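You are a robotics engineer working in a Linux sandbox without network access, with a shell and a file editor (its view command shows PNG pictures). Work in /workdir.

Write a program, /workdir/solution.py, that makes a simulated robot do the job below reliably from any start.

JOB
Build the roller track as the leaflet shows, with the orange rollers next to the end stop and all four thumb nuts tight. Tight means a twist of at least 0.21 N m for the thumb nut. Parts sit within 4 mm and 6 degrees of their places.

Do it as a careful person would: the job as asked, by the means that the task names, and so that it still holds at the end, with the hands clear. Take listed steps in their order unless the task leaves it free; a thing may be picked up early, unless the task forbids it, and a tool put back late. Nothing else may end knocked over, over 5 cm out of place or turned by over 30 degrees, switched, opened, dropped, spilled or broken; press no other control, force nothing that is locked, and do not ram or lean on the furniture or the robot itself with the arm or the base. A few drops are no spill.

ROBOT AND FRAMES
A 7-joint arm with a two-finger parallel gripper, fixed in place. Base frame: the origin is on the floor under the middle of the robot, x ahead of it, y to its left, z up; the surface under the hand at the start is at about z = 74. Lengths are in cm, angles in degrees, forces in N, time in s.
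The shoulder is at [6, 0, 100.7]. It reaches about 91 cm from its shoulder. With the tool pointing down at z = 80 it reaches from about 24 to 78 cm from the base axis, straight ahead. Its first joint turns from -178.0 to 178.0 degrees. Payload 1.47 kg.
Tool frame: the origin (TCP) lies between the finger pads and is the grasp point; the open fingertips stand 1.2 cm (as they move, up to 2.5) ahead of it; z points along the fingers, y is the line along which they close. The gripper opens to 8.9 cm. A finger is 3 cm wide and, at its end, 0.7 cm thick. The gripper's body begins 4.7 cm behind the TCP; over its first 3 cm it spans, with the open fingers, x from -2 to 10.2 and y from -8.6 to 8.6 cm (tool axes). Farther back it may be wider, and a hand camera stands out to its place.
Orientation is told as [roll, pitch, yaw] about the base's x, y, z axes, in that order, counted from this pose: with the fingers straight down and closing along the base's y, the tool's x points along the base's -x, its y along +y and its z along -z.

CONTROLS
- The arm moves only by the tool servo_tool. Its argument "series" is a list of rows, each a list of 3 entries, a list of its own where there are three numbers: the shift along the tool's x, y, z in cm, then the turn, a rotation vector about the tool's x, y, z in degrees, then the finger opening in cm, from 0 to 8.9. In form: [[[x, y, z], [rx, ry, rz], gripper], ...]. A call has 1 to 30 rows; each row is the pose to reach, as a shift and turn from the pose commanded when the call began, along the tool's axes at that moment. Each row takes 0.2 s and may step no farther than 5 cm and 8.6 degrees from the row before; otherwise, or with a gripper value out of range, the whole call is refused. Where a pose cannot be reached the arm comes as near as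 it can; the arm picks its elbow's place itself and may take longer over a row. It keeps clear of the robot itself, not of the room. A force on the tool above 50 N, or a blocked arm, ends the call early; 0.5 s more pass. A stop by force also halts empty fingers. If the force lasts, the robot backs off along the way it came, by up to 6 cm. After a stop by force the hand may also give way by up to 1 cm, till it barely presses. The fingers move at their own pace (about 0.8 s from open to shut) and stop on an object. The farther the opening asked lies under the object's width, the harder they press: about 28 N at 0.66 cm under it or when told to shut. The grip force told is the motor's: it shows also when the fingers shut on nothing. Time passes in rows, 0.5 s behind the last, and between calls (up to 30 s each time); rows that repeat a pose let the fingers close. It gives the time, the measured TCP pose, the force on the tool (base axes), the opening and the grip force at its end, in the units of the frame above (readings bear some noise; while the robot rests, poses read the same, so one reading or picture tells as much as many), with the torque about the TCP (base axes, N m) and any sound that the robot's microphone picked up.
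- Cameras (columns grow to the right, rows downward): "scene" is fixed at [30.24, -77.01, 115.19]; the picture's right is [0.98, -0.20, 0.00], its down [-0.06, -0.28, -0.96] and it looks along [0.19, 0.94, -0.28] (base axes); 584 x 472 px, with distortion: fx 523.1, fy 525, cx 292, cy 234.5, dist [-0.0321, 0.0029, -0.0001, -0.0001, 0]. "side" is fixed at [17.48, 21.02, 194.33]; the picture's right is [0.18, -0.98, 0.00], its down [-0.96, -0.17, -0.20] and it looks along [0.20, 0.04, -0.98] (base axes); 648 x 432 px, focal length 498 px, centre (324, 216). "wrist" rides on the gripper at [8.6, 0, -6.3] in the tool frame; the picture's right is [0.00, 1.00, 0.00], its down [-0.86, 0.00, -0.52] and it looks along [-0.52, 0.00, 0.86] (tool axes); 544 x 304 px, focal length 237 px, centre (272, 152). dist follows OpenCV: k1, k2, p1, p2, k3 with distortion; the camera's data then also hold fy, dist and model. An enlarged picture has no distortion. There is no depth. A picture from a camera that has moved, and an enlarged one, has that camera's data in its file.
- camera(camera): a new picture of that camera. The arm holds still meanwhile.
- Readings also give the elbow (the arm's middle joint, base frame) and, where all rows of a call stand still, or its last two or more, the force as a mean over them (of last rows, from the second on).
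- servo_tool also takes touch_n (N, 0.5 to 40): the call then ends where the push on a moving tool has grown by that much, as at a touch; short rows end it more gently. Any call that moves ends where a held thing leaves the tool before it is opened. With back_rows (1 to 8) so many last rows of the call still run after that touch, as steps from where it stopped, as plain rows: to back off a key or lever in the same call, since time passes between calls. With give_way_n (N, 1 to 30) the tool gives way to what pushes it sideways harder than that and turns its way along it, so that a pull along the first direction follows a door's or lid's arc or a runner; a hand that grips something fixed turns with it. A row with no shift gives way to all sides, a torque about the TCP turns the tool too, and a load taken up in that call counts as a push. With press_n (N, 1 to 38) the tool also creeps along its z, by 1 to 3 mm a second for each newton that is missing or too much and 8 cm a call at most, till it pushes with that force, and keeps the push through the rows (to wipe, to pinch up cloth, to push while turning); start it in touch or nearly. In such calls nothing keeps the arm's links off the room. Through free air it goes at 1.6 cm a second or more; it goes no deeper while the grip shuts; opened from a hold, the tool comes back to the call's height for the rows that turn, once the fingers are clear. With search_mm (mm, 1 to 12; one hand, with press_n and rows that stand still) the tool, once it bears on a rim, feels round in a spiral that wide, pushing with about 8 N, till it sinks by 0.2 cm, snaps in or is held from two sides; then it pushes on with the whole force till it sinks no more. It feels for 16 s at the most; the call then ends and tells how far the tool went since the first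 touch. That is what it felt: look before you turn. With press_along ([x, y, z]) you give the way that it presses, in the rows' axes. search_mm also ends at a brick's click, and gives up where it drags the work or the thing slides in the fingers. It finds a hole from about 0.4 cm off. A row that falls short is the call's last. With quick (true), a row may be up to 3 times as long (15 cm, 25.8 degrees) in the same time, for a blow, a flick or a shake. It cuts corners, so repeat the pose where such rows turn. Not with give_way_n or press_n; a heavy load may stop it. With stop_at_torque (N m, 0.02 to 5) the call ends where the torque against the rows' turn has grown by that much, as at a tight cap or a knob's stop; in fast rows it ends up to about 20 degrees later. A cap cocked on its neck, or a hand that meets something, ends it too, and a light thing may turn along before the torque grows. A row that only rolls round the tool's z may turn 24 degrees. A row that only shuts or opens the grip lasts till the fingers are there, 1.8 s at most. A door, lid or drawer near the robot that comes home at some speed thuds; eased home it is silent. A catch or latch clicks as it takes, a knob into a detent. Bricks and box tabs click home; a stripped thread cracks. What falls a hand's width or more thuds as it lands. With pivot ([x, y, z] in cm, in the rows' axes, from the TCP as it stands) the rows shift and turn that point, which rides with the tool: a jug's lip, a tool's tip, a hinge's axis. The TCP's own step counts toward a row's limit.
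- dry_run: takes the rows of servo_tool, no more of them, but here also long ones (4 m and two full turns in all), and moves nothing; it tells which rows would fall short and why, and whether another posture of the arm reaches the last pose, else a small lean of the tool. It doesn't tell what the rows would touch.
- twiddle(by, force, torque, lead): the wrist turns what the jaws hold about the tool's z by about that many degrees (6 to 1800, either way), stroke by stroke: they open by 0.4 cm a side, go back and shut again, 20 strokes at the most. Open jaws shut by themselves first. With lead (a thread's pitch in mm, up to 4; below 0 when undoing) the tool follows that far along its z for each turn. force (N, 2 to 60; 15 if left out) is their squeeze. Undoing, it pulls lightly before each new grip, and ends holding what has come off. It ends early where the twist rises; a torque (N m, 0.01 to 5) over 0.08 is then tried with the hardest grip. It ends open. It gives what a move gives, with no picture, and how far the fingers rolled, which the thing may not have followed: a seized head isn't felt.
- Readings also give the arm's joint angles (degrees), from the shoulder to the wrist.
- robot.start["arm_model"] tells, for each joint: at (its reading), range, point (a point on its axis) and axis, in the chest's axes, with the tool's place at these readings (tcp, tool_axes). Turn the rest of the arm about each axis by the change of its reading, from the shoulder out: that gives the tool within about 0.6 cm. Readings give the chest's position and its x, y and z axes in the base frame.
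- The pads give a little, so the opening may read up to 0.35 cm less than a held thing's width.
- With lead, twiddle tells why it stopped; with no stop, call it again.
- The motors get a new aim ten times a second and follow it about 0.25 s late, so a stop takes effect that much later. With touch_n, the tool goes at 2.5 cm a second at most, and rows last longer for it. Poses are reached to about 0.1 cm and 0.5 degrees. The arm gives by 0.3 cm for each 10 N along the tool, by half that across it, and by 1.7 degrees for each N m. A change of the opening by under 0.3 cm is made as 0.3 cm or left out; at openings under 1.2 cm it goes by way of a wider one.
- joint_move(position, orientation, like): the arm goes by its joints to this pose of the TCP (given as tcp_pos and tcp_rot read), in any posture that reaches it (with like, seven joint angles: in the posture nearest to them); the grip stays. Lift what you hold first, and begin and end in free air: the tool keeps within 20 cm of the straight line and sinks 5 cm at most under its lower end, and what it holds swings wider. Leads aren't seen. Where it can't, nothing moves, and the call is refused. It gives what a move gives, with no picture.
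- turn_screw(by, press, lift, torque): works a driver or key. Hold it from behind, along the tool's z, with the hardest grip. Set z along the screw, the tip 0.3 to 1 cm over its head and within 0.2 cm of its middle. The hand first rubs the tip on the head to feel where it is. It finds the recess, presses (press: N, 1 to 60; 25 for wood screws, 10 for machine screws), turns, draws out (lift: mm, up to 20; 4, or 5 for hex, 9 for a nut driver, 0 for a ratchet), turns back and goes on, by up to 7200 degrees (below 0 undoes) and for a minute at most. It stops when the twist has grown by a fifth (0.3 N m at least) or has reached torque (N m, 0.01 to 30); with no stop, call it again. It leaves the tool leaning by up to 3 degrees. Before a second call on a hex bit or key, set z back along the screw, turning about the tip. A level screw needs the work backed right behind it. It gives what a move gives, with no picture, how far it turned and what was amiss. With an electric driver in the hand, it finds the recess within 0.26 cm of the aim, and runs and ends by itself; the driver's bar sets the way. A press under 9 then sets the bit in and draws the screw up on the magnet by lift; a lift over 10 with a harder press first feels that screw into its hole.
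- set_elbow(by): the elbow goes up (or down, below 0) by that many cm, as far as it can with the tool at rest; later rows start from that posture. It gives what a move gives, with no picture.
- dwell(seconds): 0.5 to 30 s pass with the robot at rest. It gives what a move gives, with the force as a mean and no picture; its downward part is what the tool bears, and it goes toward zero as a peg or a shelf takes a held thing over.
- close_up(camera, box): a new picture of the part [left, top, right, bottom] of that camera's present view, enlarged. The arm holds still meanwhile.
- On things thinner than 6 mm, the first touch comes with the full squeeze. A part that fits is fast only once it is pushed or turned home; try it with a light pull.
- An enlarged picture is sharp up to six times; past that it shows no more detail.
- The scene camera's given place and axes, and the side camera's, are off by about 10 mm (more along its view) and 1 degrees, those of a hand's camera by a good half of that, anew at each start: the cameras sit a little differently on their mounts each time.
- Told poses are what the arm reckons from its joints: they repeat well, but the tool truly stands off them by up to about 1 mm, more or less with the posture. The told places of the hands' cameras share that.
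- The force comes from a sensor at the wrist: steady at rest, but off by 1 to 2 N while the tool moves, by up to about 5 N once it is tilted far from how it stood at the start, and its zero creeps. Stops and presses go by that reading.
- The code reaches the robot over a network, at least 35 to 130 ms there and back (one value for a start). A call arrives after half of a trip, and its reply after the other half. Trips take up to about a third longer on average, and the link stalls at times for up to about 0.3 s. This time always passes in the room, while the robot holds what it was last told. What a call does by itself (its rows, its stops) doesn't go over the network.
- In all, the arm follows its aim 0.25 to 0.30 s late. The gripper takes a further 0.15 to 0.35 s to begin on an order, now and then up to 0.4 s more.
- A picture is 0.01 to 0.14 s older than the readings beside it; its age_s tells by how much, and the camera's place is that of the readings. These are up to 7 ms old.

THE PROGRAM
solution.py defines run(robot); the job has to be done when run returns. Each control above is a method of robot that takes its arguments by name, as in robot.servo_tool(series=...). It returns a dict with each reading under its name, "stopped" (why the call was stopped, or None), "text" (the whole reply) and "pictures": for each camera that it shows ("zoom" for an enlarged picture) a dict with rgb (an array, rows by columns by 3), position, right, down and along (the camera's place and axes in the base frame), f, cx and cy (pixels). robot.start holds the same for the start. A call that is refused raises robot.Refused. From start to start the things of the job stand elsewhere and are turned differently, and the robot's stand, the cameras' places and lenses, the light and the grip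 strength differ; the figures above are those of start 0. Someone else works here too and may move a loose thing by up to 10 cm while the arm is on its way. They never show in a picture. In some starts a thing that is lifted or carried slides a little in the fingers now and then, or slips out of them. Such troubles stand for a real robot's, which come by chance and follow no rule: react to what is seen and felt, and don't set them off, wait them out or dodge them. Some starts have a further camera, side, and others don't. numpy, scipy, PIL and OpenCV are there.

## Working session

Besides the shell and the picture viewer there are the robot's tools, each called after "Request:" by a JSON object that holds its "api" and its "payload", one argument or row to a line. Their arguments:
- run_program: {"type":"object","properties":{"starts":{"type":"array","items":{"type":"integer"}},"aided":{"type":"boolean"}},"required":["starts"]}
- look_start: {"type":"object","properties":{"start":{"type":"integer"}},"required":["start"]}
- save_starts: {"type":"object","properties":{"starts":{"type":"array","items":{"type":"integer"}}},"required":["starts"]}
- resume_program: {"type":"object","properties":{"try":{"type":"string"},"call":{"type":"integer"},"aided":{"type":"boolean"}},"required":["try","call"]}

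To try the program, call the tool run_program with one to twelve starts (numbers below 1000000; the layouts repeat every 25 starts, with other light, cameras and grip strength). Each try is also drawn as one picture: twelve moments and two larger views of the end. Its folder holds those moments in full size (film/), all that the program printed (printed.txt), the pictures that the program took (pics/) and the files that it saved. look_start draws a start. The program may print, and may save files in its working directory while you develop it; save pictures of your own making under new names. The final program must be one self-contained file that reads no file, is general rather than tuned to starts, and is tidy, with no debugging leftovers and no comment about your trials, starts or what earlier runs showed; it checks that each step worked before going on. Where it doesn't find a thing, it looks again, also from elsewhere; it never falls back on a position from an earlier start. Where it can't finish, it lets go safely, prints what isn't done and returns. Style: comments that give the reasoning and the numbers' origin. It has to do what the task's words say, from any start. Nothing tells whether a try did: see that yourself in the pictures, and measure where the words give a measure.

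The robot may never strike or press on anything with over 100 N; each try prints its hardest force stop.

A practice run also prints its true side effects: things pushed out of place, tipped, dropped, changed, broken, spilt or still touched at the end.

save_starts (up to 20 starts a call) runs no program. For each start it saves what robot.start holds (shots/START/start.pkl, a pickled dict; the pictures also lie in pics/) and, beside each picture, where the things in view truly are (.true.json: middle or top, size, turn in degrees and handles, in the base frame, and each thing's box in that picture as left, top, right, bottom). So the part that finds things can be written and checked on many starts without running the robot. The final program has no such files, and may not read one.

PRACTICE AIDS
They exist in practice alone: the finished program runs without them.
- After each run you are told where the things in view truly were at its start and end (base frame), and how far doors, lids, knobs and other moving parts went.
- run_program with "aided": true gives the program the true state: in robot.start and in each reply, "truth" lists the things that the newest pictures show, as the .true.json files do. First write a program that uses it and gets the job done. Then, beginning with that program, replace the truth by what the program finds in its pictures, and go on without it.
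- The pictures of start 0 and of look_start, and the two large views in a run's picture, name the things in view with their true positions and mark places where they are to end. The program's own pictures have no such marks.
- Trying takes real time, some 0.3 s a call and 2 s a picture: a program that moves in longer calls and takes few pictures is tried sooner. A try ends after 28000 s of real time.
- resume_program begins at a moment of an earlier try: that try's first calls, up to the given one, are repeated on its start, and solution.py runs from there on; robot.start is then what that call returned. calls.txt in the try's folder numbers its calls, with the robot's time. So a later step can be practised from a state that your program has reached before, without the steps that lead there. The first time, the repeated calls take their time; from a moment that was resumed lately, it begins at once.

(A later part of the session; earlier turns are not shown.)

```bash
cd /workdir && ls -la . src tmp runs && cat src/a_geom.py src/b_parts.py
```

```text
.:
total 68
drwxr-xr-x  8 agent agent  4096 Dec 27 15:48 .
drwxr-xr-x 22 root  root   4096 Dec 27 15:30 ..
drwxr-xr-x  2 agent agent  4096 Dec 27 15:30 pics
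drwxr-xr-x 14 agent agent  4096 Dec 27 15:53 runs
drwxr-xr-x 14 agent agent  4096 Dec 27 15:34 shots
-rw-r--r--  1 agent agent 35591 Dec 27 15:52 solution.py
drwxr-xr-x  2 agent agent  4096 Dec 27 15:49 src
drwxr-xr-x  3 agent agent  4096 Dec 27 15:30 start0
drwxr-xr-x  2 agent agent  4096 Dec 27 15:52 tmp

runs:
total 56
drwxr-xr-x 14 agent agent 4096 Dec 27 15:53 .
drwxr-xr-x  8 agent agent 4096 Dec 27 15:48 ..
drwxr-xr-x  4 agent agent 4096 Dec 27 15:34 002_start0
drwxr-xr-x  4 agent agent 4096 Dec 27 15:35 003_start0
drwxr-xr-x  4 agent agent 4096 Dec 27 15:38 004_start5
drwxr-xr-x  4 agent agent 4096 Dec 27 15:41 005_start5
drwxr-xr-x  4 agent agent 4096 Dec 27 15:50 006_start1
drwxr-xr-x  4 agent agent 4096 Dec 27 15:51 006_start2
drwxr-xr-x  4 agent agent 4096 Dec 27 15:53 007_start0
drwxr-xr-x  4 agent agent 4096 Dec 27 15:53 007_start3
drwxr-xr-x  4 agent agent 4096 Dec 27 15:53 007_start4
drwxr-xr-x  4 agent agent 4096 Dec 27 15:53 007_start5
drwxr-xr-x  4 agent agent 4096 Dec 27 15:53 007_start6
drwxr-xr-x  4 agent agent 4096 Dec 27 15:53 007_start8

src:
total 48
drwxr-xr-x 2 agent agent  4096 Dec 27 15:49 .
drwxr-xr-x 8 agent agent  4096 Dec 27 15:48 ..
-rw-r--r-- 1 agent agent  3923 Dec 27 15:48 a_geom.py
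-rw-r--r-- 1 agent agent  7343 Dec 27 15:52 b_parts.py
-rw-r--r-- 1 agent agent 13653 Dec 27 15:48 c_vision.py
-rw-r--r-- 1 agent agent  7244 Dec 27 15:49 d_arm.py
-rw-r--r-- 1 agent agent  3428 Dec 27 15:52 e_job0.py

tmp:
total 12112
drwxr-xr-x 2 agent agent    4096 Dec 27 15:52 .
drwxr-xr-x 8 agent agent    4096 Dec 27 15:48 ..
-rw-r--r-- 1 agent agent    1814 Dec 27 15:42 ba.py
-rw-r--r-- 1 agent agent    3236 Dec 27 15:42 ba2.py
-rw-r--r-- 1 agent agent    1806 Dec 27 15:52 ba_lin.py
-rw-r--r-- 1 agent agent    1429 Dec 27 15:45 col.py
-rw-r--r-- 1 agent agent    1248 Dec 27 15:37 e1.py
-rw-r--r-- 1 agent agent    1907 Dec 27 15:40 e2.py
-rw-r--r-- 1 agent agent 1839176 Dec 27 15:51 g.png
-rw-r--r-- 1 agent agent 2043678 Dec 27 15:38 g2.png
-rw-r--r-- 1 agent agent     629 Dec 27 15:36 grid.py
-rw-r--r-- 1 agent agent 3167254 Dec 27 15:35 m_scene.png
-rw-r--r-- 1 agent agent 3168374 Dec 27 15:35 m_side.png
-rw-r--r-- 1 agent agent 2090374 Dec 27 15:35 m_wrist.png
-rw-r--r-- 1 agent agent     865 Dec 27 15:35 mont.py
-rw-r--r-- 1 agent agent    1367 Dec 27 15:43 rect.py
-rw-r--r-- 1 agent agent    1006 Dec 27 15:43 rect2.py
-rw-r--r-- 1 agent agent     913 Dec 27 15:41 show.py
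-rw-r--r-- 1 agent agent     863 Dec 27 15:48 t1.py
-rw-r--r-- 1 agent agent     956 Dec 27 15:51 t2.py
-rw-r--r-- 1 agent agent     873 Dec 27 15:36 tr.py
-rw-r--r-- 1 agent agent     678 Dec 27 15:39 v0.py
-rw-r--r-- 1 agent agent    1857 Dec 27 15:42 vis0.py
-rw-r--r-- 1 agent agent     248 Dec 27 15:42 x5.npy
-rw-r--r-- 1 agent agent    3197 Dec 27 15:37 xlib.py
"""Builds the roller track in the leaflet's order: rails, steel rollers, orange rollers,
end stop, sleeves, guide bars, thumb nuts.

Everything is measured with the wrist camera.  Its mount is first calibrated on the base
plate; then each part is found by colour, located by fitting its edges, measured again in
the fingers just before it goes in, and checked by touch and by sight once it is in.
Lengths are in cm, angles in degrees, forces in N, torques in N m.
"""
import itertools

import cv2
import numpy as np
from scipy.ndimage import gaussian_filter1d
from scipy.optimize import least_squares
from scipy.spatial.transform import Rotation

X, Y, Z = np.eye(3)
inv = np.linalg.inv
norm = np.linalg.norm


class Trouble(Exception):
    """A step went wrong in a way that a fresh look and another go may mend."""


# ---------------------------------------------------------------- poses (4 x 4 matrices)

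def rot(vector):
    return Rotation.from_rotvec(np.array(vector, float), degrees=True).as_matrix()


def rotvec(matrix):
    return Rotation.from_matrix(matrix).as_rotvec(degrees=True)


def frame(place=(0, 0, 0), axes=np.eye(3)):
    pose = np.eye(4)
    pose[:3, :3], pose[:3, 3] = axes, place
    return pose


def shifted(pose, by):
    return frame(pose[:3, 3] + by, pose[:3, :3])


def apply(pose, points):
    return np.asarray(points, float) @ pose[:3, :3].T + pose[:3, 3]


def unit(vectors):
    return vectors / np.maximum(norm(vectors, axis=-1, keepdims=True), 1e-9)


def wrap(angle):
    return (angle + 180) % 360 - 180


def bearing(vector):
    return np.degrees(np.arctan2(vector[1], vector[0]))


def angle_between(a, b):
    return np.degrees(np.arccos(np.clip(unit(a) @ unit(b), -1, 1)))


def gap(a, b):
    """Distance and angle between two poses."""
    return norm(a[:3, 3] - b[:3, 3]), norm(rotvec(a[:3, :3].T @ b[:3, :3]))


def tool_axes(heading, pitch=0.0, roll=0.0):
    """Fingers down and the camera's side towards `heading`; pitch swings the fingers
    towards that side, roll swings them to its left."""
    return rot(Z * heading) @ rot(X * roll) @ rot(-Y * pitch) @ np.diag([1.0, -1, -1])


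# ---------------------------------------------------------------- boxes: (pose, half sizes)

def box(x0, x1, y0, y1, z0, z1):
    low, high = np.array([x0, y0, z0], float), np.array([x1, y1, z1], float)
    return frame((low + high) / 2), abs(high - low) / 2


def placed(pose, boxes):
    return [(pose @ own, half) for own, half in boxes]


def skin(boxes, step=0.7):
    """Points all over the faces of the boxes."""
    points = []
    for pose, half in boxes:
        grid = np.meshgrid(*[np.linspace(-h, h, int(np.ceil(2 * h / step)) + 1) for h in half])
        grid = np.stack(grid, -1).reshape(-1, 3)
        points.append(apply(pose, grid[(abs(grid) > half - 1e-6).any(1)]))
    return np.vstack(points)


def clearance(points, boxes, enough=3.0):
    """The least distance from the points to the boxes (below 0 inside), up to `enough`."""
    least = enough
    middle = (points.min(0) + points.max(0)) / 2
    radius = norm(points - middle, axis=1).max()
    for pose, half in boxes:
        if norm(np.maximum(abs((middle - pose[:3, 3]) @ pose[:3, :3]) - half, 0)) < radius + least:
            out = abs((points - pose[:3, 3]) @ pose[:3, :3]) - half
            least = min(least, (norm(np.maximum(out, 0), axis=1) + np.minimum(out.max(1), 0)).min())
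    return least


def hidden(points, eye, boxes):
    """Which of the points have one of the boxes between them and the eye."""
    result = np.zeros(len(points), bool)
    for pose, half in boxes:
        start = (eye - pose[:3, 3]) @ pose[:3, :3]
        way = (points - eye) @ pose[:3, :3] + 1e-12
        a, b = (-half - start) / way, (half - start) / way
        enter, leave = np.minimum(a, b).max(1), np.maximum(a, b).min(1)
        result |= (enter < leave) & (enter < 0.995) & (leave > 0)
    return result


# ---------------------------------------------------------------- the kit and the hand
# All sizes are the kit's own, measured in enlarged pictures.  A part's frame has its origin
# in the part's middle, x along a long part and z up.  The plate's frame lies in the middle
# of its top face, with x along the arrow.

PLATE_THICKNESS = 0.8
STUD_X, STUD_Y, STUD_HEIGHT = 15.0, 8.5, 9.9
STUDS = [(x, y) for y in (STUD_Y, -STUD_Y) for x in (-STUD_X, STUD_X)]
SLOTS = 4.6 * (np.arange(6) - 2.5)
RAIL_HEIGHT, SLEEVE_HEIGHT, BAR_HEIGHT, NUT_HEIGHT, STOP_HEIGHT = 3.6, 3.0, 1.6, 1.6, 6.2
ROLLER_RADIUS, ROLLER_AXIS_HEIGHT = 1.35, 2.9
TRAY_THICKNESS = 0.8
ARROW = [(-12, -0.9), (2, -0.9), (2, -2.7), (8, 0), (2, 2.7), (2, 0.9), (-12, 0.9)]


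class Shape:
    """The edges by which a thing is located, as sample points with their tangents and the
    normals of the two faces that meet there."""

    def __init__(self, half, core):
        self.half = np.array(half, float)
        self.core = [(frame(), np.array(core, float))]  # solid: it hides the edges behind it
        self.samples = np.zeros((0, 4, 3))
        self.cylinders = []

    def add(self, *columns):
        self.samples = np.concatenate([self.samples, np.stack(np.broadcast_arrays(*columns), 1)])

    def line(self, a, b, face, other, count=None):
        a, b = np.array(a, float), np.array(b, float)
        share = np.linspace(0.15, 0.85, count or int(np.clip(norm(b - a), 6, 24)))
        self.add(a + share[:, None] * (b - a), unit(b - a), face, other)

    def circle(self, middle, face, radius, rim=False, count=24):
        """A circle on a face: a hole's mouth, or with `rim` the end of a cylinder."""
        angle = np.linspace(0, 2 * np.pi, count, endpoint=False)[:, None]
        out = np.cos(angle) * Y + np.sin(angle) * np.cross(face, Y)
        self.add(middle + radius * out, np.cross(face, out), face, out if rim else face)

    def block(self, middle=(0, 0, 0), top=True):
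        for along in range(3):
            for i, j in itertools.product((-1, 1), repeat=2):
                face, other = i * np.eye(3)[along - 1], j * np.eye(3)[along - 2]
                if top or max(face[2], other[2]) < 1:
                    centre, way = middle + (face + other) * self.half, np.eye(3)[along] * self.half
                    self.line(centre - way, centre + way, face, other)

    def cylinder(self, a, b, radius, count):
        self.cylinders.append((np.array(a, float), np.array(b, float), radius, count))

    def edges(self, pose, eye, screens):
        """Points and tangents of the edges that the eye sees, in the thing's own frame."""
        own_eye = apply(inv(pose), eye)
        point, tangent, face, other = self.samples.transpose(1, 0, 2)
        sight = unit(own_eye - point)
        facing = np.maximum((face * sight).sum(1), (other * sight).sum(1)) > 0.03
        points, tangents = [point[facing]], [tangent[facing]]
        for a, b, radius, count in self.cylinders:  # a cylinder's outline depends on the eye
            axis = unit(b - a)
            across = own_eye - a - (own_eye - a) @ axis * axis
            if norm(across) > 1.5 * radius:
                sine = radius / norm(across)
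                for side in (-1, 1):
                    out = sine * unit(across) + side * np.sqrt(1 - sine ** 2) * np.cross(axis, unit(across))
                    points.append(a + np.linspace(0.1, 0.9, count)[:, None] * (b - a) + radius * out)
                    tangents.append(np.tile(axis, (count, 1)))
        points, tangents = np.vstack(points), np.vstack(tangents)
        seen = ~hidden(apply(pose, points), eye, list(screens) + placed(pose, self.core))
        return points[seen], tangents[seen]


def plate_shape():
    shape = Shape((17, 10, PLATE_THICKNESS / 2), (0, 0, 0))
    shape.block(middle=-Z * PLATE_THICKNESS / 2)
    for a, b in zip(ARROW, ARROW[1:] + ARROW[:1]):
        shape.line((*a, 0.02), (*b, 0.02), Z, Z, count=20)
    for x, y in STUDS:
        shape.cylinder((x, y, 0), (x, y, STUD_HEIGHT), 0.4, 12)
    return shape


def rail_shape():
    top = RAIL_HEIGHT / 2
    shape = Shape((16.5, 1.0, top), (16.4, 0.9, 0.6))
    shape.block(top=False)
    # The top is a row of teeth; with its chamfers a slot is 1.4 wide.
    for a, b in zip([-16.5, *(SLOTS + 0.7)], [*(SLOTS - 0.7), 16.5]):
        for side in (-1, 1):
            shape.line((a, side, top), (b, side, top), Z, side * Y)
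        for x in (a, b):
            shape.line((x, -1, top), (x, 1, top), Z, Z)
    for x, face in itertools.product((-STUD_X, STUD_X), (Z, -Z)):
        shape.circle(x * X + top * face, face, 0.46)
    return shape


def bar_shape():
    shape = Shape((16.5, 1.1, BAR_HEIGHT / 2), (16.4, 1.0, 0.7))
    shape.block()
    for x, face in itertools.product((-STUD_X, STUD_X), (Z, -Z)):
        shape.circle(x * X + BAR_HEIGHT / 2 * face, face, 0.46)
    return shape


def stop_shape():
    shape = Shape((6.0, 0.8, STOP_HEIGHT / 2), (5.9, 0.7, 3.0))
    shape.block()
    return shape


def roller_shape():
    shape = Shape((9.3, ROLLER_RADIUS, ROLLER_RADIUS), (7.2, 0.9, 0.9))
    shape.cylinder(-7.15 * X, 7.15 * X, ROLLER_RADIUS, 20)
    for end in (X, -X):
        shape.circle(7.15 * end, end, ROLLER_RADIUS, rim=True)
        shape.circle(7.35 * end, end, 1.0)  # the black bearing
        shape.cylinder(7.4 * end, 9.2 * end, 0.35, 6)  # the axle
        shape.circle(9.25 * end, end, 0.33, rim=True, count=12)
    return shape


def ring_shape(radius, height, bore):
    shape = Shape((radius, radius, height / 2), (0.65 * radius, 0.65 * radius, height / 2 - 0.1))
    shape.cylinder(-Z * height / 2, Z * height / 2, radius, 8)
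    for face in (Z, -Z):
        shape.circle(face * height / 2, face, radius, rim=True, count=32)
        shape.circle(face * height / 2, face, bore)
    return shape


PLATE = plate_shape()
SHAPES = {'rail': rail_shape(), 'steel roller': roller_shape(), 'orange roller': roller_shape(),
          'end stop': stop_shape(), 'sleeve': ring_shape(1.0, SLEEVE_HEIGHT, 0.44),
          'bar': bar_shape(), 'nut': ring_shape(1.47, NUT_HEIGHT, 0.42)}
COUNTS = {'rail': 2, 'steel roller': 4, 'orange roller': 2, 'end stop': 1, 'sleeve': 4,
          'bar': 2, 'nut': 4}
RINGS = ('sleeve', 'nut')
ROLLERS = ('steel roller', 'orange roller')


def fingertip(opening):
    """How far the tips stand ahead of the TCP: the fingers swing on links 5.5 long."""
    return np.sqrt(5.5 ** 2 - (opening / 2 - 0.9) ** 2) - 3.0


def finger_boxes(opening):
    tip, boxes = fingertip(opening), []
    for side in (-1, 1):
        pad = side * opening / 2
        boxes += [box(-1.6, 1.6, pad, pad + side * 0.7, tip - 0.9, tip),
                  box(-1.6, 1.6, pad, pad + side * 1.35, tip - 4.0, tip - 0.9),
                  box(-1.6, 1.6, pad, pad + side * 2.3, tip - 5.0, tip - 4.0),
                  box(-1.2, 1.2, pad, pad + side * 3.6, tip - 6.0, tip - 5.0),
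                  box(-1.0, 1.0, pad, pad + side * 5.1, tip - 9.0, tip - 6.0)]
    return boxes


HAND = [box(-2.7, 2.7, -5.2, 5.2, -8.0, -4.7), box(-3.8, 3.8, -5.2, 5.2, -15.0, -8.0),
        box(7.5, 11.8, -1.5, 1.5, -10.8, -5.8),  # the camera
        box(3.0, 8.6, -0.7, 0.7, -13.0, -8.5),  # its stalk
        box(-6.0, -3.0, -2.5, 2.5, -12.5, -8.2),  # the box on the other side
        box(-5.0, 5.0, -5.0, 5.0, -28.0, -15.0)]  # the wrist
```

```bash
cd /workdir && cat src/c_vision.py
```

```text
# ---------------------------------------------------------------- seeing

class View:
    """An enlarged wrist picture (these have no distortion) and where it was taken."""

    def __init__(self, picture, mount, tool_to_camera, opening):
        self.rgb = picture['rgb'].astype(np.float32)
        self.size = np.array(self.rgb.shape[1::-1])
        self.focal = picture['f']
        self.centre = np.array([picture['cx'], picture['cy']]) - 0.5  # told from the pixel's corner
        self.told = camera_pose(picture)
        self.tool = self.told @ inv(tool_to_camera)
        self.fingers = placed(self.tool, finger_boxes(opening))
        self.correct(mount)

    def correct(self, mount):
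        self.pose = self.told @ mount
        self.eye = self.pose[:3, 3]

    def project(self, points):
        local = (points - self.eye) @ self.pose[:3, :3]
        return self.centre + self.focal * local[..., :2] / np.maximum(local[..., 2:], 0.1)

    def inside(self, pixels, margin=0):
        return ((pixels > margin) & (pixels < self.size - 1 - margin)).all(-1)

    def edges(self, shape, pose, screens):
        """The shape's edge points in this picture: in its own frame, in pixels, the
        normals in the picture and the pixels per cm there."""
        own, tangents = shape.edges(pose, self.eye, self.fingers + list(screens))
        points = apply(pose, own)
        pixels = self.project(points)
        way = unit(self.project(apply(pose, own + 0.01 * tangents)) - pixels)
        scale = self.focal / np.maximum((points - self.eye) @ self.pose[:3, 2], 0.1)
        keep = self.inside(pixels, 4)
        return own[keep], pixels[keep], way[keep, ::-1] * [1, -1], scale[keep]

    def nearest_edges(self, pixels, normals, span):
        """The sharpest change of colour along each normal, nearer ones preferred, and
        whether it stands out from the grain (about 1 level a pixel)."""
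        steps = np.arange(-span - 2, span + 2.1, 0.5)
        at = (pixels[:, None] + steps[:, None] * normals[:, None]).astype(np.float32)
        along = (normals[:, None, ::-1] * [1, -1]).astype(np.float32)
        profile = sum(cv2.remap(self.rgb, at + k * along, None, cv2.INTER_LINEAR,
                                borderMode=cv2.BORDER_REPLICATE) for k in (-1.5, 0, 1.5)) / 3
        slope = 2 * norm(gaussian_filter1d(profile, 2, axis=1, order=1, mode='nearest'), axis=2)
        peak = (slope >= np.roll(slope, 1, 1)) & (slope > np.roll(slope, -1, 1)) & (abs(steps) <= span)
        merit = peak * np.sqrt(slope) * np.exp(-(steps / span) ** 2)
        best, row = np.clip(merit.argmax(1), 1, len(steps) - 2), np.arange(len(pixels))
        a, b, c = slope[row, best - 1], slope[row, best], slope[row, best + 1]
        offset = steps[best] + 0.25 * np.clip((a - c) / np.minimum(a - 2 * b + c, -1e-6), -1, 1)
        return pixels + offset[:, None] * normals, peak[row, best] & (b > 2.5)


def camera_pose(picture):
    axes = np.array([picture['right'], picture['down'], picture['along']], float).T
    return frame(picture['position'], Rotation.from_matrix(axes).as_matrix())


class Matches:
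    """Edge points of a shape paired with the edges found near them in one view."""

    def __init__(self, view, shape, pose, span, screens=()):
        own, pixels, normals, scale = view.edges(shape, pose, screens)
        self.view, self.expected, found = view, len(own), np.zeros(len(own), bool)
        if len(own):
            pixels, found = view.nearest_edges(pixels, normals, max(2.5, span * np.median(scale)))
        self.own, self.pixels, self.normals, self.scale = own[found], pixels[found], normals[found], scale[found]

    def misses(self, pose):
        """How far, in cm, the model's edges lie from those found."""
        return ((self.view.project(apply(pose, self.own)) - self.pixels) * self.normals).sum(1) / self.scale


def varied(pose, axes, change):
    """The pose after a shift along and a turn about the given axes (six numbers)."""
    return frame(pose[:3, 3] + axes @ change[:3], rot(axes @ change[3:]) @ pose[:3, :3])


def search(shape, pose, views, spans, axes=np.eye(3), screens=(), step=0.12):
    """The pose on a grid (within +-spans) whose edges lie best on the pictures' edges."""
    lever = np.radians(max(shape.half.max() * 0.7, 2.0))
    counts = np.ceil(np.array(spans) * np.repeat([1, lever], 3) / step).astype(int)
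    ranges = [np.linspace(-s, s, 2 * n + 1) for s, n in zip(spans, counts)]
    shifts, turns = (np.array(list(itertools.product(*r))) for r in (ranges[:3], ranges[3:]))
    score = np.zeros((len(turns), len(shifts)))
    for view in views:
        own, _, normals, scale = view.edges(shape, pose, screens)
        if len(own) < 5:
            continue
        shrink = min(1.0, 1.5 / (step * np.median(scale)))  # a grid step becomes 1.5 pixels
        small = cv2.resize(view.rgb, None, fx=shrink, fy=shrink, interpolation=cv2.INTER_AREA)
        small = cv2.GaussianBlur(small, (0, 0), 0.7)
        dx, dy = (cv2.Sobel(small, -1, *order) / 8 for order in ((1, 0), (0, 1)))
        # Edge strength across 12 directions, levelled so that a faint edge counts too.
        strength = np.stack([norm(dx * np.cos(a) + dy * np.sin(a), axis=2) for a in np.arange(12) * np.pi / 12])
        strength = np.pad(strength / (strength + 8), ((0, 0), (1, 1), (1, 1)), constant_values=0.2)
        direction = np.round(np.arctan2(normals[:, 1], normals[:, 0]) * 12 / np.pi).astype(int) % 12
        for k, turn in enumerate(turns):
            points = apply(varied(pose, axes, np.r_[0, 0, 0, turn]), own) + (shifts @ axes.T)[:, None]
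            at = np.clip((view.project(points) + 0.5) * shrink + 1, 0, np.array(strength.shape[:0:-1]) - 1).astype(int)
            score[k] += strength[direction, at[..., 1], at[..., 0]].sum(1)
    # Where the pictures cannot tell, the pose stays as it was.
    score *= 1 - 0.01 * norm(shifts, axis=1) - 0.01 * lever * norm(turns, axis=1)[:, None]
    if not score.any():
        return pose
    k, j = np.unravel_index(score.argmax(), score.shape)
    return varied(pose, axes, np.r_[shifts[j], turns[k]])


def refine(shape, pose, views, leeway, axes=np.eye(3), screens=()):
    """Fits the edges to a fraction of a pixel.  `leeway` tells how far each of the six
    freedoms may plausibly be off (0: not at all).  Gives the pose and the share of its
    edge points that were found where it puts them."""
    leeway, first = np.array(leeway, float), pose
    free = np.eye(6)[leeway > 0] * leeway
    change = np.zeros(len(free))
    for span in (0.2, 0.12, 0.07):
        matches = [Matches(view, shape, pose, span, screens) for view in views]

        def misses(values):
            trial = varied(first, axes, values @ free)
            return np.concatenate([m.misses(trial) for m in matches] + [0.03 * values])

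        change = least_squares(misses, change, loss='cauchy', f_scale=span / 3, max_nfev=15).x
        pose = varied(first, axes, change @ free)
    good = sum((abs(m.misses(pose)) < np.maximum(0.04, 0.9 / m.scale)).sum() for m in matches)
    return pose, good / max(sum(m.expected for m in matches), 25)


def calibrate(views, plate, mount):
    """Solves for the camera's true mount and the level plate's pose together."""
    for span in (0.3, 0.15, 0.08):
        matches = [Matches(view, PLATE, plate, span) for view in views]

        def unpack(values):
            new_mount = mount @ frame(values[:3], rot(values[3:6]))
            for view in views:
                view.correct(new_mount)
            return varied(plate, np.eye(3), np.r_[values[6:9], 0, 0, values[9]]), new_mount

        def misses(values):
            trial = unpack(values)[0]
            return np.concatenate([m.misses(trial) for m in matches] + [0.03 * values[:6]])

        solution = least_squares(misses, np.zeros(10), loss='cauchy', f_scale=span / 3, max_nfev=20)
        plate, mount = unpack(solution.x)
    return plate, mount, np.median(abs(solution.fun))


def colour_mask(view, name):
    """Where the picture has a part's colour.  Hue and saturation hold in light and shade;
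    the wood lies at hue 25 to 30 with a saturation of 0.4 to 0.5."""
    hue, saturation, value = cv2.split(cv2.cvtColor(cv2.GaussianBlur(view.rgb, (0, 0), 0.8) / 255, cv2.COLOR_RGB2HSV))
    wood = (abs(hue - 28) < 10) & (abs(saturation - 0.46) < 0.15)
    bright = value / (np.median(value[wood]) if wood.mean() > 0.03 else 0.5)
    masks = {'rail': (abs(hue - 220) < 20) & (saturation > 0.3),
             'bar': (abs(hue - 46) < 10) & (saturation > 0.55),
             'orange roller': (abs(hue - 15.5) < 5.5) & (saturation > 0.63),
             'end stop': (abs(wrap(hue + 1)) < 10) & (saturation > 0.45),
             'steel roller': (saturation < 0.27) & (bright > 0.4),
             'sleeve': (saturation < 0.22) & (bright > 1.15),
             'nut': (saturation < 0.27) & (bright < 0.72)}
    return masks[name].astype(np.float32)


CELL = 0.2  # of the maps seen from above


class Map:
    """The views' colour masks laid onto a level plane, as if seen from straight above."""

    def __init__(self, views, low, high):
        self.views, self.low = views, np.array(low[:2], float)
        self.grid = np.stack(np.meshgrid(*[np.arange(a, b, CELL) for a, b in zip(low[:2], high[:2])]), -1)

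    def of(self, name, height):
        points = np.dstack([self.grid, np.full(self.grid.shape[:2], height)])
        total, weights = np.zeros((2, *self.grid.shape[:2]), np.float32)
        for view in self.views:
            pixels = view.project(points)
            weight = view.inside(pixels) * (unit(view.eye - points)[..., 2] ** 6)  # steep views count most
            free = np.ones(view.rgb.shape[:2], np.float32)
            for finger in view.fingers:
                cv2.fillConvexPoly(free, cv2.convexHull(view.project(skin([finger], 9)).astype(np.int32)), 0)
            pixels = pixels.astype(np.float32)
            weight *= cv2.remap(free, pixels, None, cv2.INTER_NEAREST)
            total += weight * cv2.remap(colour_mask(view, name), pixels, None, cv2.INTER_LINEAR)
            weights += weight
        return total / np.maximum(weights, 1e-6)

    def peaks(self, image, length, width, bore, count):
        """Places and headings at which a patch of this size (a ring, given a bore) is
        filled and its surroundings are not."""
        reach = int(np.hypot(length, width) / 2 / CELL) + 6
        u, v = np.meshgrid(*[np.arange(-reach, reach + 1) * CELL] * 2)
        best, heading = np.full(image.shape, -1.0), np.zeros(image.shape)
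        for angle in [0] if bore else np.arange(0, 180, max(2.5, 60 / length)):
            c, s = np.cos(np.radians(angle)), np.sin(np.radians(angle))
            if bore:
                out = np.maximum(np.hypot(u, v) - width / 2, bore - np.hypot(u, v))
            else:
                out = np.maximum(abs(c * u + s * v) - length / 2, abs(c * v - s * u) - width / 2)
            inner, outer = out < -0.1, (out > 0.2) & (out < 0.9)
            score = cv2.filter2D(image, -1, (inner / inner.sum() - outer / outer.sum()).astype(np.float32),
                                 borderType=cv2.BORDER_REPLICATE)
            heading[score > best] = angle
            best = np.maximum(best, score)
        found = []
        while len(found) < count and best.max() > 0.35:
            at = np.unravel_index(best.argmax(), best.shape)
            found.append((self.grid[at], heading[at]))
            local = (self.grid - self.grid[at]) @ rot(Z * heading[at])[:2, :2]
            best[(abs(local) < [0.9 * length, 0.9 * width]).all(-1)] = -1
        return found


def find_plate(views, bench):
    """The plate's pose by its white arrow, or None."""
    for view in views:
        plan = Map([view], view.eye - 70, view.eye + 70)
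        count, labels = cv2.connectedComponents((plan.of('sleeve', bench + PLATE_THICKNESS) > 0.5).astype(np.uint8))
        for label in np.flatnonzero(abs(np.bincount(labels.ravel()) * CELL ** 2 - 42) < 16):  # the arrow's area
            points = plan.grid[labels == label]
            middle = points.mean(0)
            way = np.linalg.svd(points - middle, full_matrices=False)[2][0]
            along, across = (points - middle) @ way, (points - middle) @ [-way[1], way[0]]
            if abs(np.ptp(along) - 19.5) > 3 or abs(np.ptp(across) - 5.2) > 1.5:
                continue
            way *= np.sign(along[abs(across) > 1.5].mean())  # the barbs lie towards the head
            # The arrow's centre of area lies 1.5 behind the plate's middle.
            pose = frame([*(middle + 1.5 * way), bench + PLATE_THICKNESS], rot(Z * bearing(way)))
            pose, quality = match_plate([view], pose)
            if quality > 0.45:
                return pose
    return None


def match_plate(views, pose):
    """The plate as these views alone show it, whatever the mount's error."""
    pose = search(PLATE, pose, views, (2.1, 2.1, 1.5, 0, 0, 2), step=0.3)
    pose = search(PLATE, pose, views, (0.3, 0.3, 0.45, 0, 0, 0.6), step=0.15)
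    return refine(PLATE, pose, views, (1, 1, 1, 1, 1, 1))


class Part:
    def __init__(self, name, pose):
        self.name, self.pose, self.shape = name, pose, SHAPES[name]
        self.fitted = False  # whether it is in its place on the track

    @property
    def place(self):
        return self.pose[:3, 3]

    def boxes(self, pose=None):
        if self.name in ROLLERS:
            own = [box(-7.35, 7.35, -1.25, 1.25, -1.25, 1.25), box(-9.3, 9.3, -0.35, 0.35, -0.35, 0.35)]
        else:
            own = [(frame(), self.shape.half)]
        return placed(self.pose if pose is None else pose, own)
```

```bash
cd /workdir && cat src/d_arm.py src/e_job0.py; cat tmp/t1.py tmp/show.py
```

```text
# ---------------------------------------------------------------- moving

class Arm:
    """The arm in base-frame poses.  Rows count from the commanded pose, so that is kept."""

    def __init__(self, robot):
        self.robot, self.reading = robot, robot.start
        self.model = {key: np.array(value) for key, value in robot.start['arm_model'].items()}
        self.chest = frame(robot.start['chest position'], np.array(robot.start['chest axes']).T)
        self.rest = frame(self.model['tcp'], Rotation.from_matrix(self.model['tool_axes'].T).as_matrix())
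        self.shoulder = apply(self.chest, self.model['point'][1])
        self.aim = self.chest @ self.rest
        self.opening = min(8.9, self.width)
        self.tool_to_camera = inv(self.aim) @ camera_pose(robot.start['pictures']['wrist'])
        self.mount = np.eye(4)  # from the camera's told pose to its true one

    @property
    def pose(self):
        turn = Rotation.from_euler('xyz', self.reading['tcp_rot'], degrees=True).as_matrix()
        return frame(self.reading['tcp_pos'], turn @ np.diag([-1.0, 1, -1]))

    @property
    def width(self):
        return self.reading['gripper_width']

    @property
    def force(self):
        return np.array(self.reading['force'])

    @property
    def moment(self):
        return np.array(self.reading['moment'])

    def outward(self, place):
        return bearing(place - self.shoulder)

    def swing(self, pose):
        """The camera's heading, counted from straight away from the robot.  The last joint
        ends 175 degrees either way from there."""
        return wrap(bearing(pose[:3, 0]) - self.outward(pose[:3, 3]))

    def joints_for(self, pose):
        """Joint angles with the elbow up and over the line to the hand, or None."""
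        goal = inv(self.chest) @ pose
        joints = np.array([self.outward(pose[:3, 3]), 20, 0, 90, 0, 65, -self.swing(pose)])
        for _ in range(40):
            chain, axes, pivots = np.eye(4), [], []
            turns = Rotation.from_rotvec(self.model['axis'] * (joints - self.model['at'])[:, None], degrees=True)
            for axis, pivot, turn in zip(self.model['axis'], self.model['point'], turns.as_matrix()):
                axes.append(chain[:3, :3] @ axis)
                pivots.append(apply(chain, pivot))
                chain = chain @ frame(pivot - turn @ pivot, turn)
            tool = chain @ self.rest
            error = np.r_[(goal - tool)[:3, 3] / 30, np.radians(rotvec(goal[:3, :3] @ tool[:3, :3].T))]
            if norm(error) < 1e-3:
                low, high = self.model['range'].T
                return joints if ((joints > low + 5) & (joints < high - 5)).all() else None
            jacobian = np.c_[np.cross(axes, tool[:3, 3] - pivots) / 30, axes].T
            step = jacobian.T @ np.linalg.solve(jacobian @ jacobian.T + 0.002 * np.eye(6), error)
            joints = joints + np.degrees(step) * min(1, 0.4 / norm(step))
        return None

    def reaches(self, pose, spare=1.2):
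        """Whether the pose has reach to spare and keeps the wrist bent (straight, it is singular)."""
        if abs(self.swing(pose)) > 140:
            return False
        joints = self.joints_for(shifted(pose, spare * unit(pose[:3, 3] - self.shoulder)))
        return joints is not None and joints[5] > 22

    def between(self, start, end, step):
        """Poses along a straight line; the hand turns the way that its last joint allows."""
        turn = wrap(self.outward(end[:3, 3]) - self.outward(start[:3, 3])) + self.swing(end) - self.swing(start)
        lean = rotvec(start[:3, :3].T @ rot(-Z * turn) @ end[:3, :3])
        way = end[:3, 3] - start[:3, 3]
        count = int(np.ceil(max(norm(way) / step, (abs(turn) + norm(lean)) / min(8.0, 2.5 * step), 1e-6)))
        return [frame(start[:3, 3] + way * k, rot(Z * turn * k) @ start[:3, :3] @ rot(lean * k))
                for k in np.arange(1, count + 1) / count]

    def path(self, goals, step):
        return [pose for a, b in zip([self.aim, *goals], goals) for pose in self.between(a, b, step)]

    def follow(self, poses, **options):
        """Runs through the poses, one a row.  Tells why it stopped early, if it did."""
        while poses:
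            rows = []
            for pose in poses[:30]:
                change = inv(self.aim) @ pose
                rows.append([change[:3, 3].tolist(), rotvec(change[:3, :3]).tolist(), float(self.opening)])
                if norm(rows[-1][1]) > 160:
                    break
            self.reading = self.robot.servo_tool(series=rows, **options)
            if self.reading['stopped']:
                self.aim = self.pose
                return self.reading['stopped']
            self.aim, poses = poses[len(rows) - 1], poses[len(rows):]
        return None

    def move(self, *goals, step=3.5, **options):
        """Through free air and to rest: the last pose is held while the arm catches up."""
        stopped = self.follow(self.path(goals, step) + [goals[-1]] * 3, **options)
        distance, angle = gap(self.pose, goals[-1])
        if stopped or distance > 0.5 or angle > 2:
            self.aim = self.pose
            raise Trouble(stopped or 'the arm fell short')

    def grip(self, opening):
        self.opening = opening
        self.follow([self.aim] * 4)

    def unwind(self, pose):
        """To a pose high in free air, with the joints in their plain posture."""
        turn = Rotation.from_matrix(pose[:3, :3] @ np.diag([-1.0, 1, -1])).as_euler('xyz', degrees=True)
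        self.reading = self.robot.joint_move(position=pose[:3, 3].tolist(), orientation=turn.tolist(),
                                             like=self.joints_for(pose).tolist())
        self.aim = pose
        self.move(pose)

    def facing(self, target, distance, heading, pitch):
        """The tool pose from which the camera looks at the target."""
        axes = tool_axes(heading, pitch)
        return frame(target - axes @ (self.tool_to_camera[:3, 3] + distance * self.tool_to_camera[:3, 2]), axes)

    def picture(self, left, top, right, bottom):
        reply = self.robot.close_up(camera='wrist', box=[float(v) for v in (left, top, right, bottom)])
        return View(reply['pictures']['zoom'], self.mount, self.tool_to_camera, self.width)

    def panorama(self):
        """All that the camera sees, in four pictures at twice the detail."""
        height, width = self.robot.start['pictures']['wrist']['rgb'].shape[:2]
        return [self.picture(x * width, y * height, (x + 0.52) * width, (y + 0.52) * height)
                for x in (0, 0.48) for y in (0, 0.48)]

    def close_up(self, points):
        """A picture just large enough for those of the points that are in sight."""
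        whole = View({**self.robot.start['pictures']['wrist']}, self.mount, self.tool_to_camera, self.width)
        whole.told = self.pose @ self.tool_to_camera
        whole.correct(self.mount)
        pixels = np.clip(whole.project(points), 0, whole.size)
        half = whole.size * np.clip((np.ptp(pixels, axis=0) / whole.size).max() + 0.03, 1 / 5, 1) / 2
        middle = np.clip((pixels.min(0) + pixels.max(0)) / 2, half, whole.size - half)
        return self.picture(*(middle - half), *(middle + half))


class Job:
    def __init__(self, robot):
        self.arm = Arm(robot)
        self.bench = 74.0  # as told; the calibration measures it
        self.plate = None
        self.parts = []

    def locate_plate(self):
        arm = self.arm
        arm.opening = 0.8  # nearly shut, the fingers hide least
        arm.move(shifted(arm.aim, Z * max(2, self.bench + 42 - arm.aim[2, 3])))
        for k, heading in enumerate((10, -30, 50, -70, 90)):
            target = np.r_[(arm.shoulder + 52 * rot(Z * heading)[:, 0])[:2], self.bench]
            pose = arm.facing(target, 52, heading, 31)
            arm.move(pose) if k else arm.unwind(pose)
            plate = find_plate([arm.close_up(np.array([target - 99, target + 99, target + [99, -99, 0], target + [-99, 99, 0]]))], self.bench)
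            if plate is not None:
                break
        plate = frame([*plate[:2, 3], self.bench + PLATE_THICKNESS], rot(Z * bearing(plate[:3, 0])))
        views, away = [], arm.outward(plate[:3, 3])
        for along, distance, swing, pitch in ((-14, 36, 0, 25), (4, 34, 100, 28), (-4, 27, 70, 0), (-10, 26, 0, 0), (10, 26, 0, 0), (4, 27, -70, 0), (-4, 34, -100, 28), (14, 36, 0, 25)):
            arm.move(arm.facing(apply(plate, along * X), distance, away + swing, pitch))
            pair = [arm.close_up(apply(plate, skin([box(0, x, -11, 11, 0, 3)], 9))) for x in (-18, 18)]
            seen, quality = match_plate(pair, plate)
            
            views += pair
            self.obs = getattr(self, 'obs', []) + [(pair[0].told, inv(pair[0].pose) @ seen)]
        self.cal = views
        def unpack(v):
            return varied(plate, np.eye(3), np.r_[v[6:9], 0, 0, v[9]]), frame(v[:3], rot(v[3:6]))
        marks = skin([box(-15, 15, -8, 8, 0, 1)], 15)
        def misses(v):
            p, m = unpack(v)
            return np.concatenate([(apply(t @ m @ s, marks) - apply(p, marks)).ravel() for t, s in self.obs] + [0.03 * v[:6]])
        sol = least_squares(misses, np.zeros(10), loss='soft_l1', f_scale=0.05)
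        plate, arm.mount = unpack(sol.x)
        
        for v in views: v.correct(arm.mount)
        self.plate, arm.mount, miss = calibrate(views, plate, arm.mount)
        print('edge-level', self.plate[:3, 3], rotvec(self.plate[:3, :3]), arm.mount[:3, 3], rotvec(arm.mount[:3, :3]), miss)
        self.bench = self.plate[2, 3] - PLATE_THICKNESS

def run(robot):
    import pickle
    np.set_printoptions(suppress=True, precision=3, linewidth=170)
    job = Job(robot); arm = job.arm
    job.locate_plate()
    out = dict(plate=job.plate, truth=robot.start['truth'], views=[], mount=arm.mount)
    for x in (36, 0, -36):
        target = apply(job.plate, [x, 0, -0.8])
        for pitch in (31, 38, 45):
            pose = arm.facing(target, 47, bearing(job.plate[:3, 1]), pitch)
            if arm.reaches(pose): break
        arm.move(pose)
        for v in arm.panorama():
            d = dict(v.__dict__); d['rgb'] = v.rgb.astype(np.uint8); out['views'].append(d)
    def pack(v):
        d = dict(v.__dict__); d['rgb'] = v.rgb.astype(np.uint8); return d
    out['cal'] = [pack(v) for v in job.cal]
    arm.opening = 4.0
    arm.move(frame(apply(job.plate, [0, 0, 14]), tool_axes(bearing(job.plate[:3, 1]))))
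    arm.grip(4.0)
    out['fing'] = pack(arm.close_up(apply(arm.pose, skin([box(-1.6, 1.6, -2.8, 2.8, -1.5, 2.4)], 9)))); out['w'] = arm.width
    pickle.dump(out, open('survey.pkl', 'wb'))
import pickle,sys,time
sys.path.insert(0,'tmp'); from show import grid
for f in ('a_geom','b_parts','c_vision'): exec(open(f'src/{f}.py').read())
np.set_printoptions(suppress=True,precision=3,linewidth=170)
for i in range(12):
    s=pickle.load(open(f'shots/{i}/start.pkl','rb'))
    tool=frame(s['tcp_pos'],np.array(s['arm_model']['tool_axes']).T); M=inv(tool)@camera_pose(s['pictures']['wrist'])
    if i<2: print(M)
    v=View(s['pictures']['wrist'],np.eye(4),M,8.9); t=time.time()
    p=find_plate([v],74); print(i,None if p is None else (p[:3,3],rotvec(p[:3,:3])),time.time()-t)
L=pickle.load(open('runs/005_start5/log.pkl','rb'))
vs=[View(l,np.eye(4),M,8.9) for l in L[:80] if l['tag']=='arrow']
p=find_plate(vs[:1],74); print(p[:3,3],rotvec(p[:3,:3]))
for v in vs:
    t=time.time(); q,k=match_plate([v],p); print(q[:3,3],rotvec(q[:3,:3]),k,time.time()-t)
import sys,pickle,cv2,numpy as np
def grid(ims,cols,w,out,labels=None):
    o=[]
    for i,im in enumerate(ims):
        h=int(im.shape[0]*w/im.shape[1]); im=cv2.resize(np.ascontiguousarray(im),(w,h),interpolation=cv2.INTER_CUBIC if w>im.shape[1] else cv2.INTER_AREA)
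        if labels is not None: cv2.putText(im,str(labels[i]),(4,14),0,0.45,(255,255,0),1)
        o.append(im)
    H=max(i.shape[0] for i in o); o=[np.pad(i,((0,H-i.shape[0]),(0,0),(0,0))) for i in o]
    while len(o)%cols: o.append(np.zeros_like(o[0]))
    cv2.imwrite(out,np.vstack([np.hstack(o[i:i+cols]) for i in range(0,len(o),cols)])[...,::-1])
if __name__=='__main__':
    L=pickle.load(open(sys.argv[1],'rb')); idx=eval(sys.argv[4]); gam=float(sys.argv[5]) if len(sys.argv)>5 else 1
    grid([((L[i]['rgb']/255.)**gam*255).astype(np.uint8) for i in idx],int(sys.argv[2]),int(sys.argv[3]),'tmp/g.png',[f"{i} {L[i]['tag']}" for i in idx])
```

```bash
cd /workdir && ls pics start0 start0/pics shots/3 shots/3/pics runs/007_start5 && python3 -c "
import pickle
for i in range(12):
    import json,glob
    fs=glob.glob(f'shots/{i}/pics/*side.true.json')
    d=json.load(open(fs[0]))
    if i==0: print(d)
"
```

```text
pics:

runs/007_start5:
calls.txt
film
film.png
pics
printed.txt
solution.py
survey.pkl

shots/3:
pics
start.pkl

shots/3/pics:
000_scene.json
000_scene.png
000_scene.true.json
000_side.json
000_side.png
000_side.true.json
000_wrist.json
000_wrist.png
000_wrist.true.json

start0:
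pics

start0/pics:
000_scene.json
000_scene.png
000_side.json
000_side.png
000_wrist.json
000_wrist.png
{'time_s': 0.0, 'things': [{'name': 'slotted side rail', 'centre': [22.8, 70.9, 75.8], 'size': [33.0, 2.0, 3.6], 'yaw': 40.0, 'tilt': 0, 'foot_top_z': [74.0, 77.6], 'box': [90, 198, 161, 324]}, {'name': 'guide bar', 'centre': [25.1, 54.0, 74.8], 'size': [33.0, 2.2, 1.6], 'yaw': 46.0, 'tilt': 0, 'foot_top_z': [74.0, 75.6], 'box': [156, 206, 240, 324]}, {'name': 'slotted side rail', 'centre': [26.9, 48.7, 75.8], 'size': [33.0, 2.0, 3.6], 'yaw': 47.0, 'tilt': 0, 'foot_top_z': [74.0, 77.6], 'box': [176, 202, 264, 319]}, {'name': 'guide bar', 'centre': [22.5, 60.8, 74.8], 'size': [33.0, 2.2, 1.6], 'yaw': 44.0, 'tilt': 0, 'foot_top_z': [74.0, 75.6], 'box': [128, 210, 208, 331]}, {'name': 'steel roller', 'centre': [69.9, -10.3, 76.2], 'size': [2.7, 2.7, 18.6], 'yaw': 0.0, 'tilt': 90, 'foot_top_z': [74.8, 77.5], 'box': [470, 101, 509, 162]}, {'name': 'steel roller', 'centre': [74.0, -0.4, 76.2], 'size': [2.7, 2.7, 18.6], 'yaw': 0.0, 'tilt': 90, 'foot_top_z': [74.8, 77.5], 'box': [432, 79, 471, 140]}, {'name': 'steel roller', 'centre': [76.1, 4.6, 76.2], 'size': [2.7, 2.7, 18.6], 'yaw': 0.0, 'tilt': 90, 'foot_top_z': [74.8, 77.5], 'box': [413, 69, 453, 129]}, {'name': 'steel roller', 'centre': [80.2, 14.6, 76.2], 'size': [2.7, 2.7, 18.6], 'yaw': 0.0, 'tilt': 90, 'foot_top_z': [74.8, 77.5], 'box': [376, 48, 416, 107]}, {'name': 'brake roller', 'centre': [71.9, -5.3, 76.2], 'size': [2.7, 2.7, 18.6], 'yaw': 0.0, 'tilt': 90, 'foot_top_z': [74.8, 77.5], 'box': [451, 90, 490, 151]}, {'name': 'brake roller', 'centre': [78.1, 9.6, 76.2], 'size': [2.7, 2.7, 18.6], 'yaw': 0.0, 'tilt': 90, 'foot_top_z': [74.8, 77.5], 'box': [395, 58, 434, 118]}, {'name': 'spacer sleeve', 'centre': [20.8,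 28.8, 75.5], 'size': [2.0, 2.0, 3.0], 'yaw': -58.0, 'tilt': 0, 'foot_top_z': [74.0, 77.0], 'box': [293, 296, 303, 305]}, {'name': 'spacer sleeve', 'centre': [37.2, 15.3, 75.5], 'size': [2.0, 2.0, 3.0], 'yaw': -129.0, 'tilt': 0, 'foot_top_z': [74.0, 77.0]}, {'name': 'spacer sleeve', 'centre': [34.8, 25.6, 75.5], 'size': [2.0, 2.0, 3.0], 'yaw': 39.0, 'tilt': 0, 'foot_top_z': [74.0, 77.0], 'box': [318, 239, 326, 249]}, {'name': 'spacer sleeve', 'centre': [54.3, 6.1, 75.5], 'size': [2.0, 2.0, 3.0], 'yaw': -62.0, 'tilt': 0, 'foot_top_z': [74.0, 77.0], 'box': [410, 175, 420, 186]}, {'name': 'end stop', 'centre': [47.7, 7.7, 77.1], 'size': [1.6, 12.0, 6.2], 'yaw': -44.0, 'tilt': 0, 'foot_top_z': [74.0, 80.2], 'box': [386, 179, 426, 228]}, {'name': 'thumb nut', 'centre': [20.1, 34.0, 74.8], 'size': [3.0, 3.0, 1.6], 'yaw': 136.0, 'tilt': 0, 'foot_top_z': [74.0, 75.6], 'box': [269, 293, 282, 306]}]}
```

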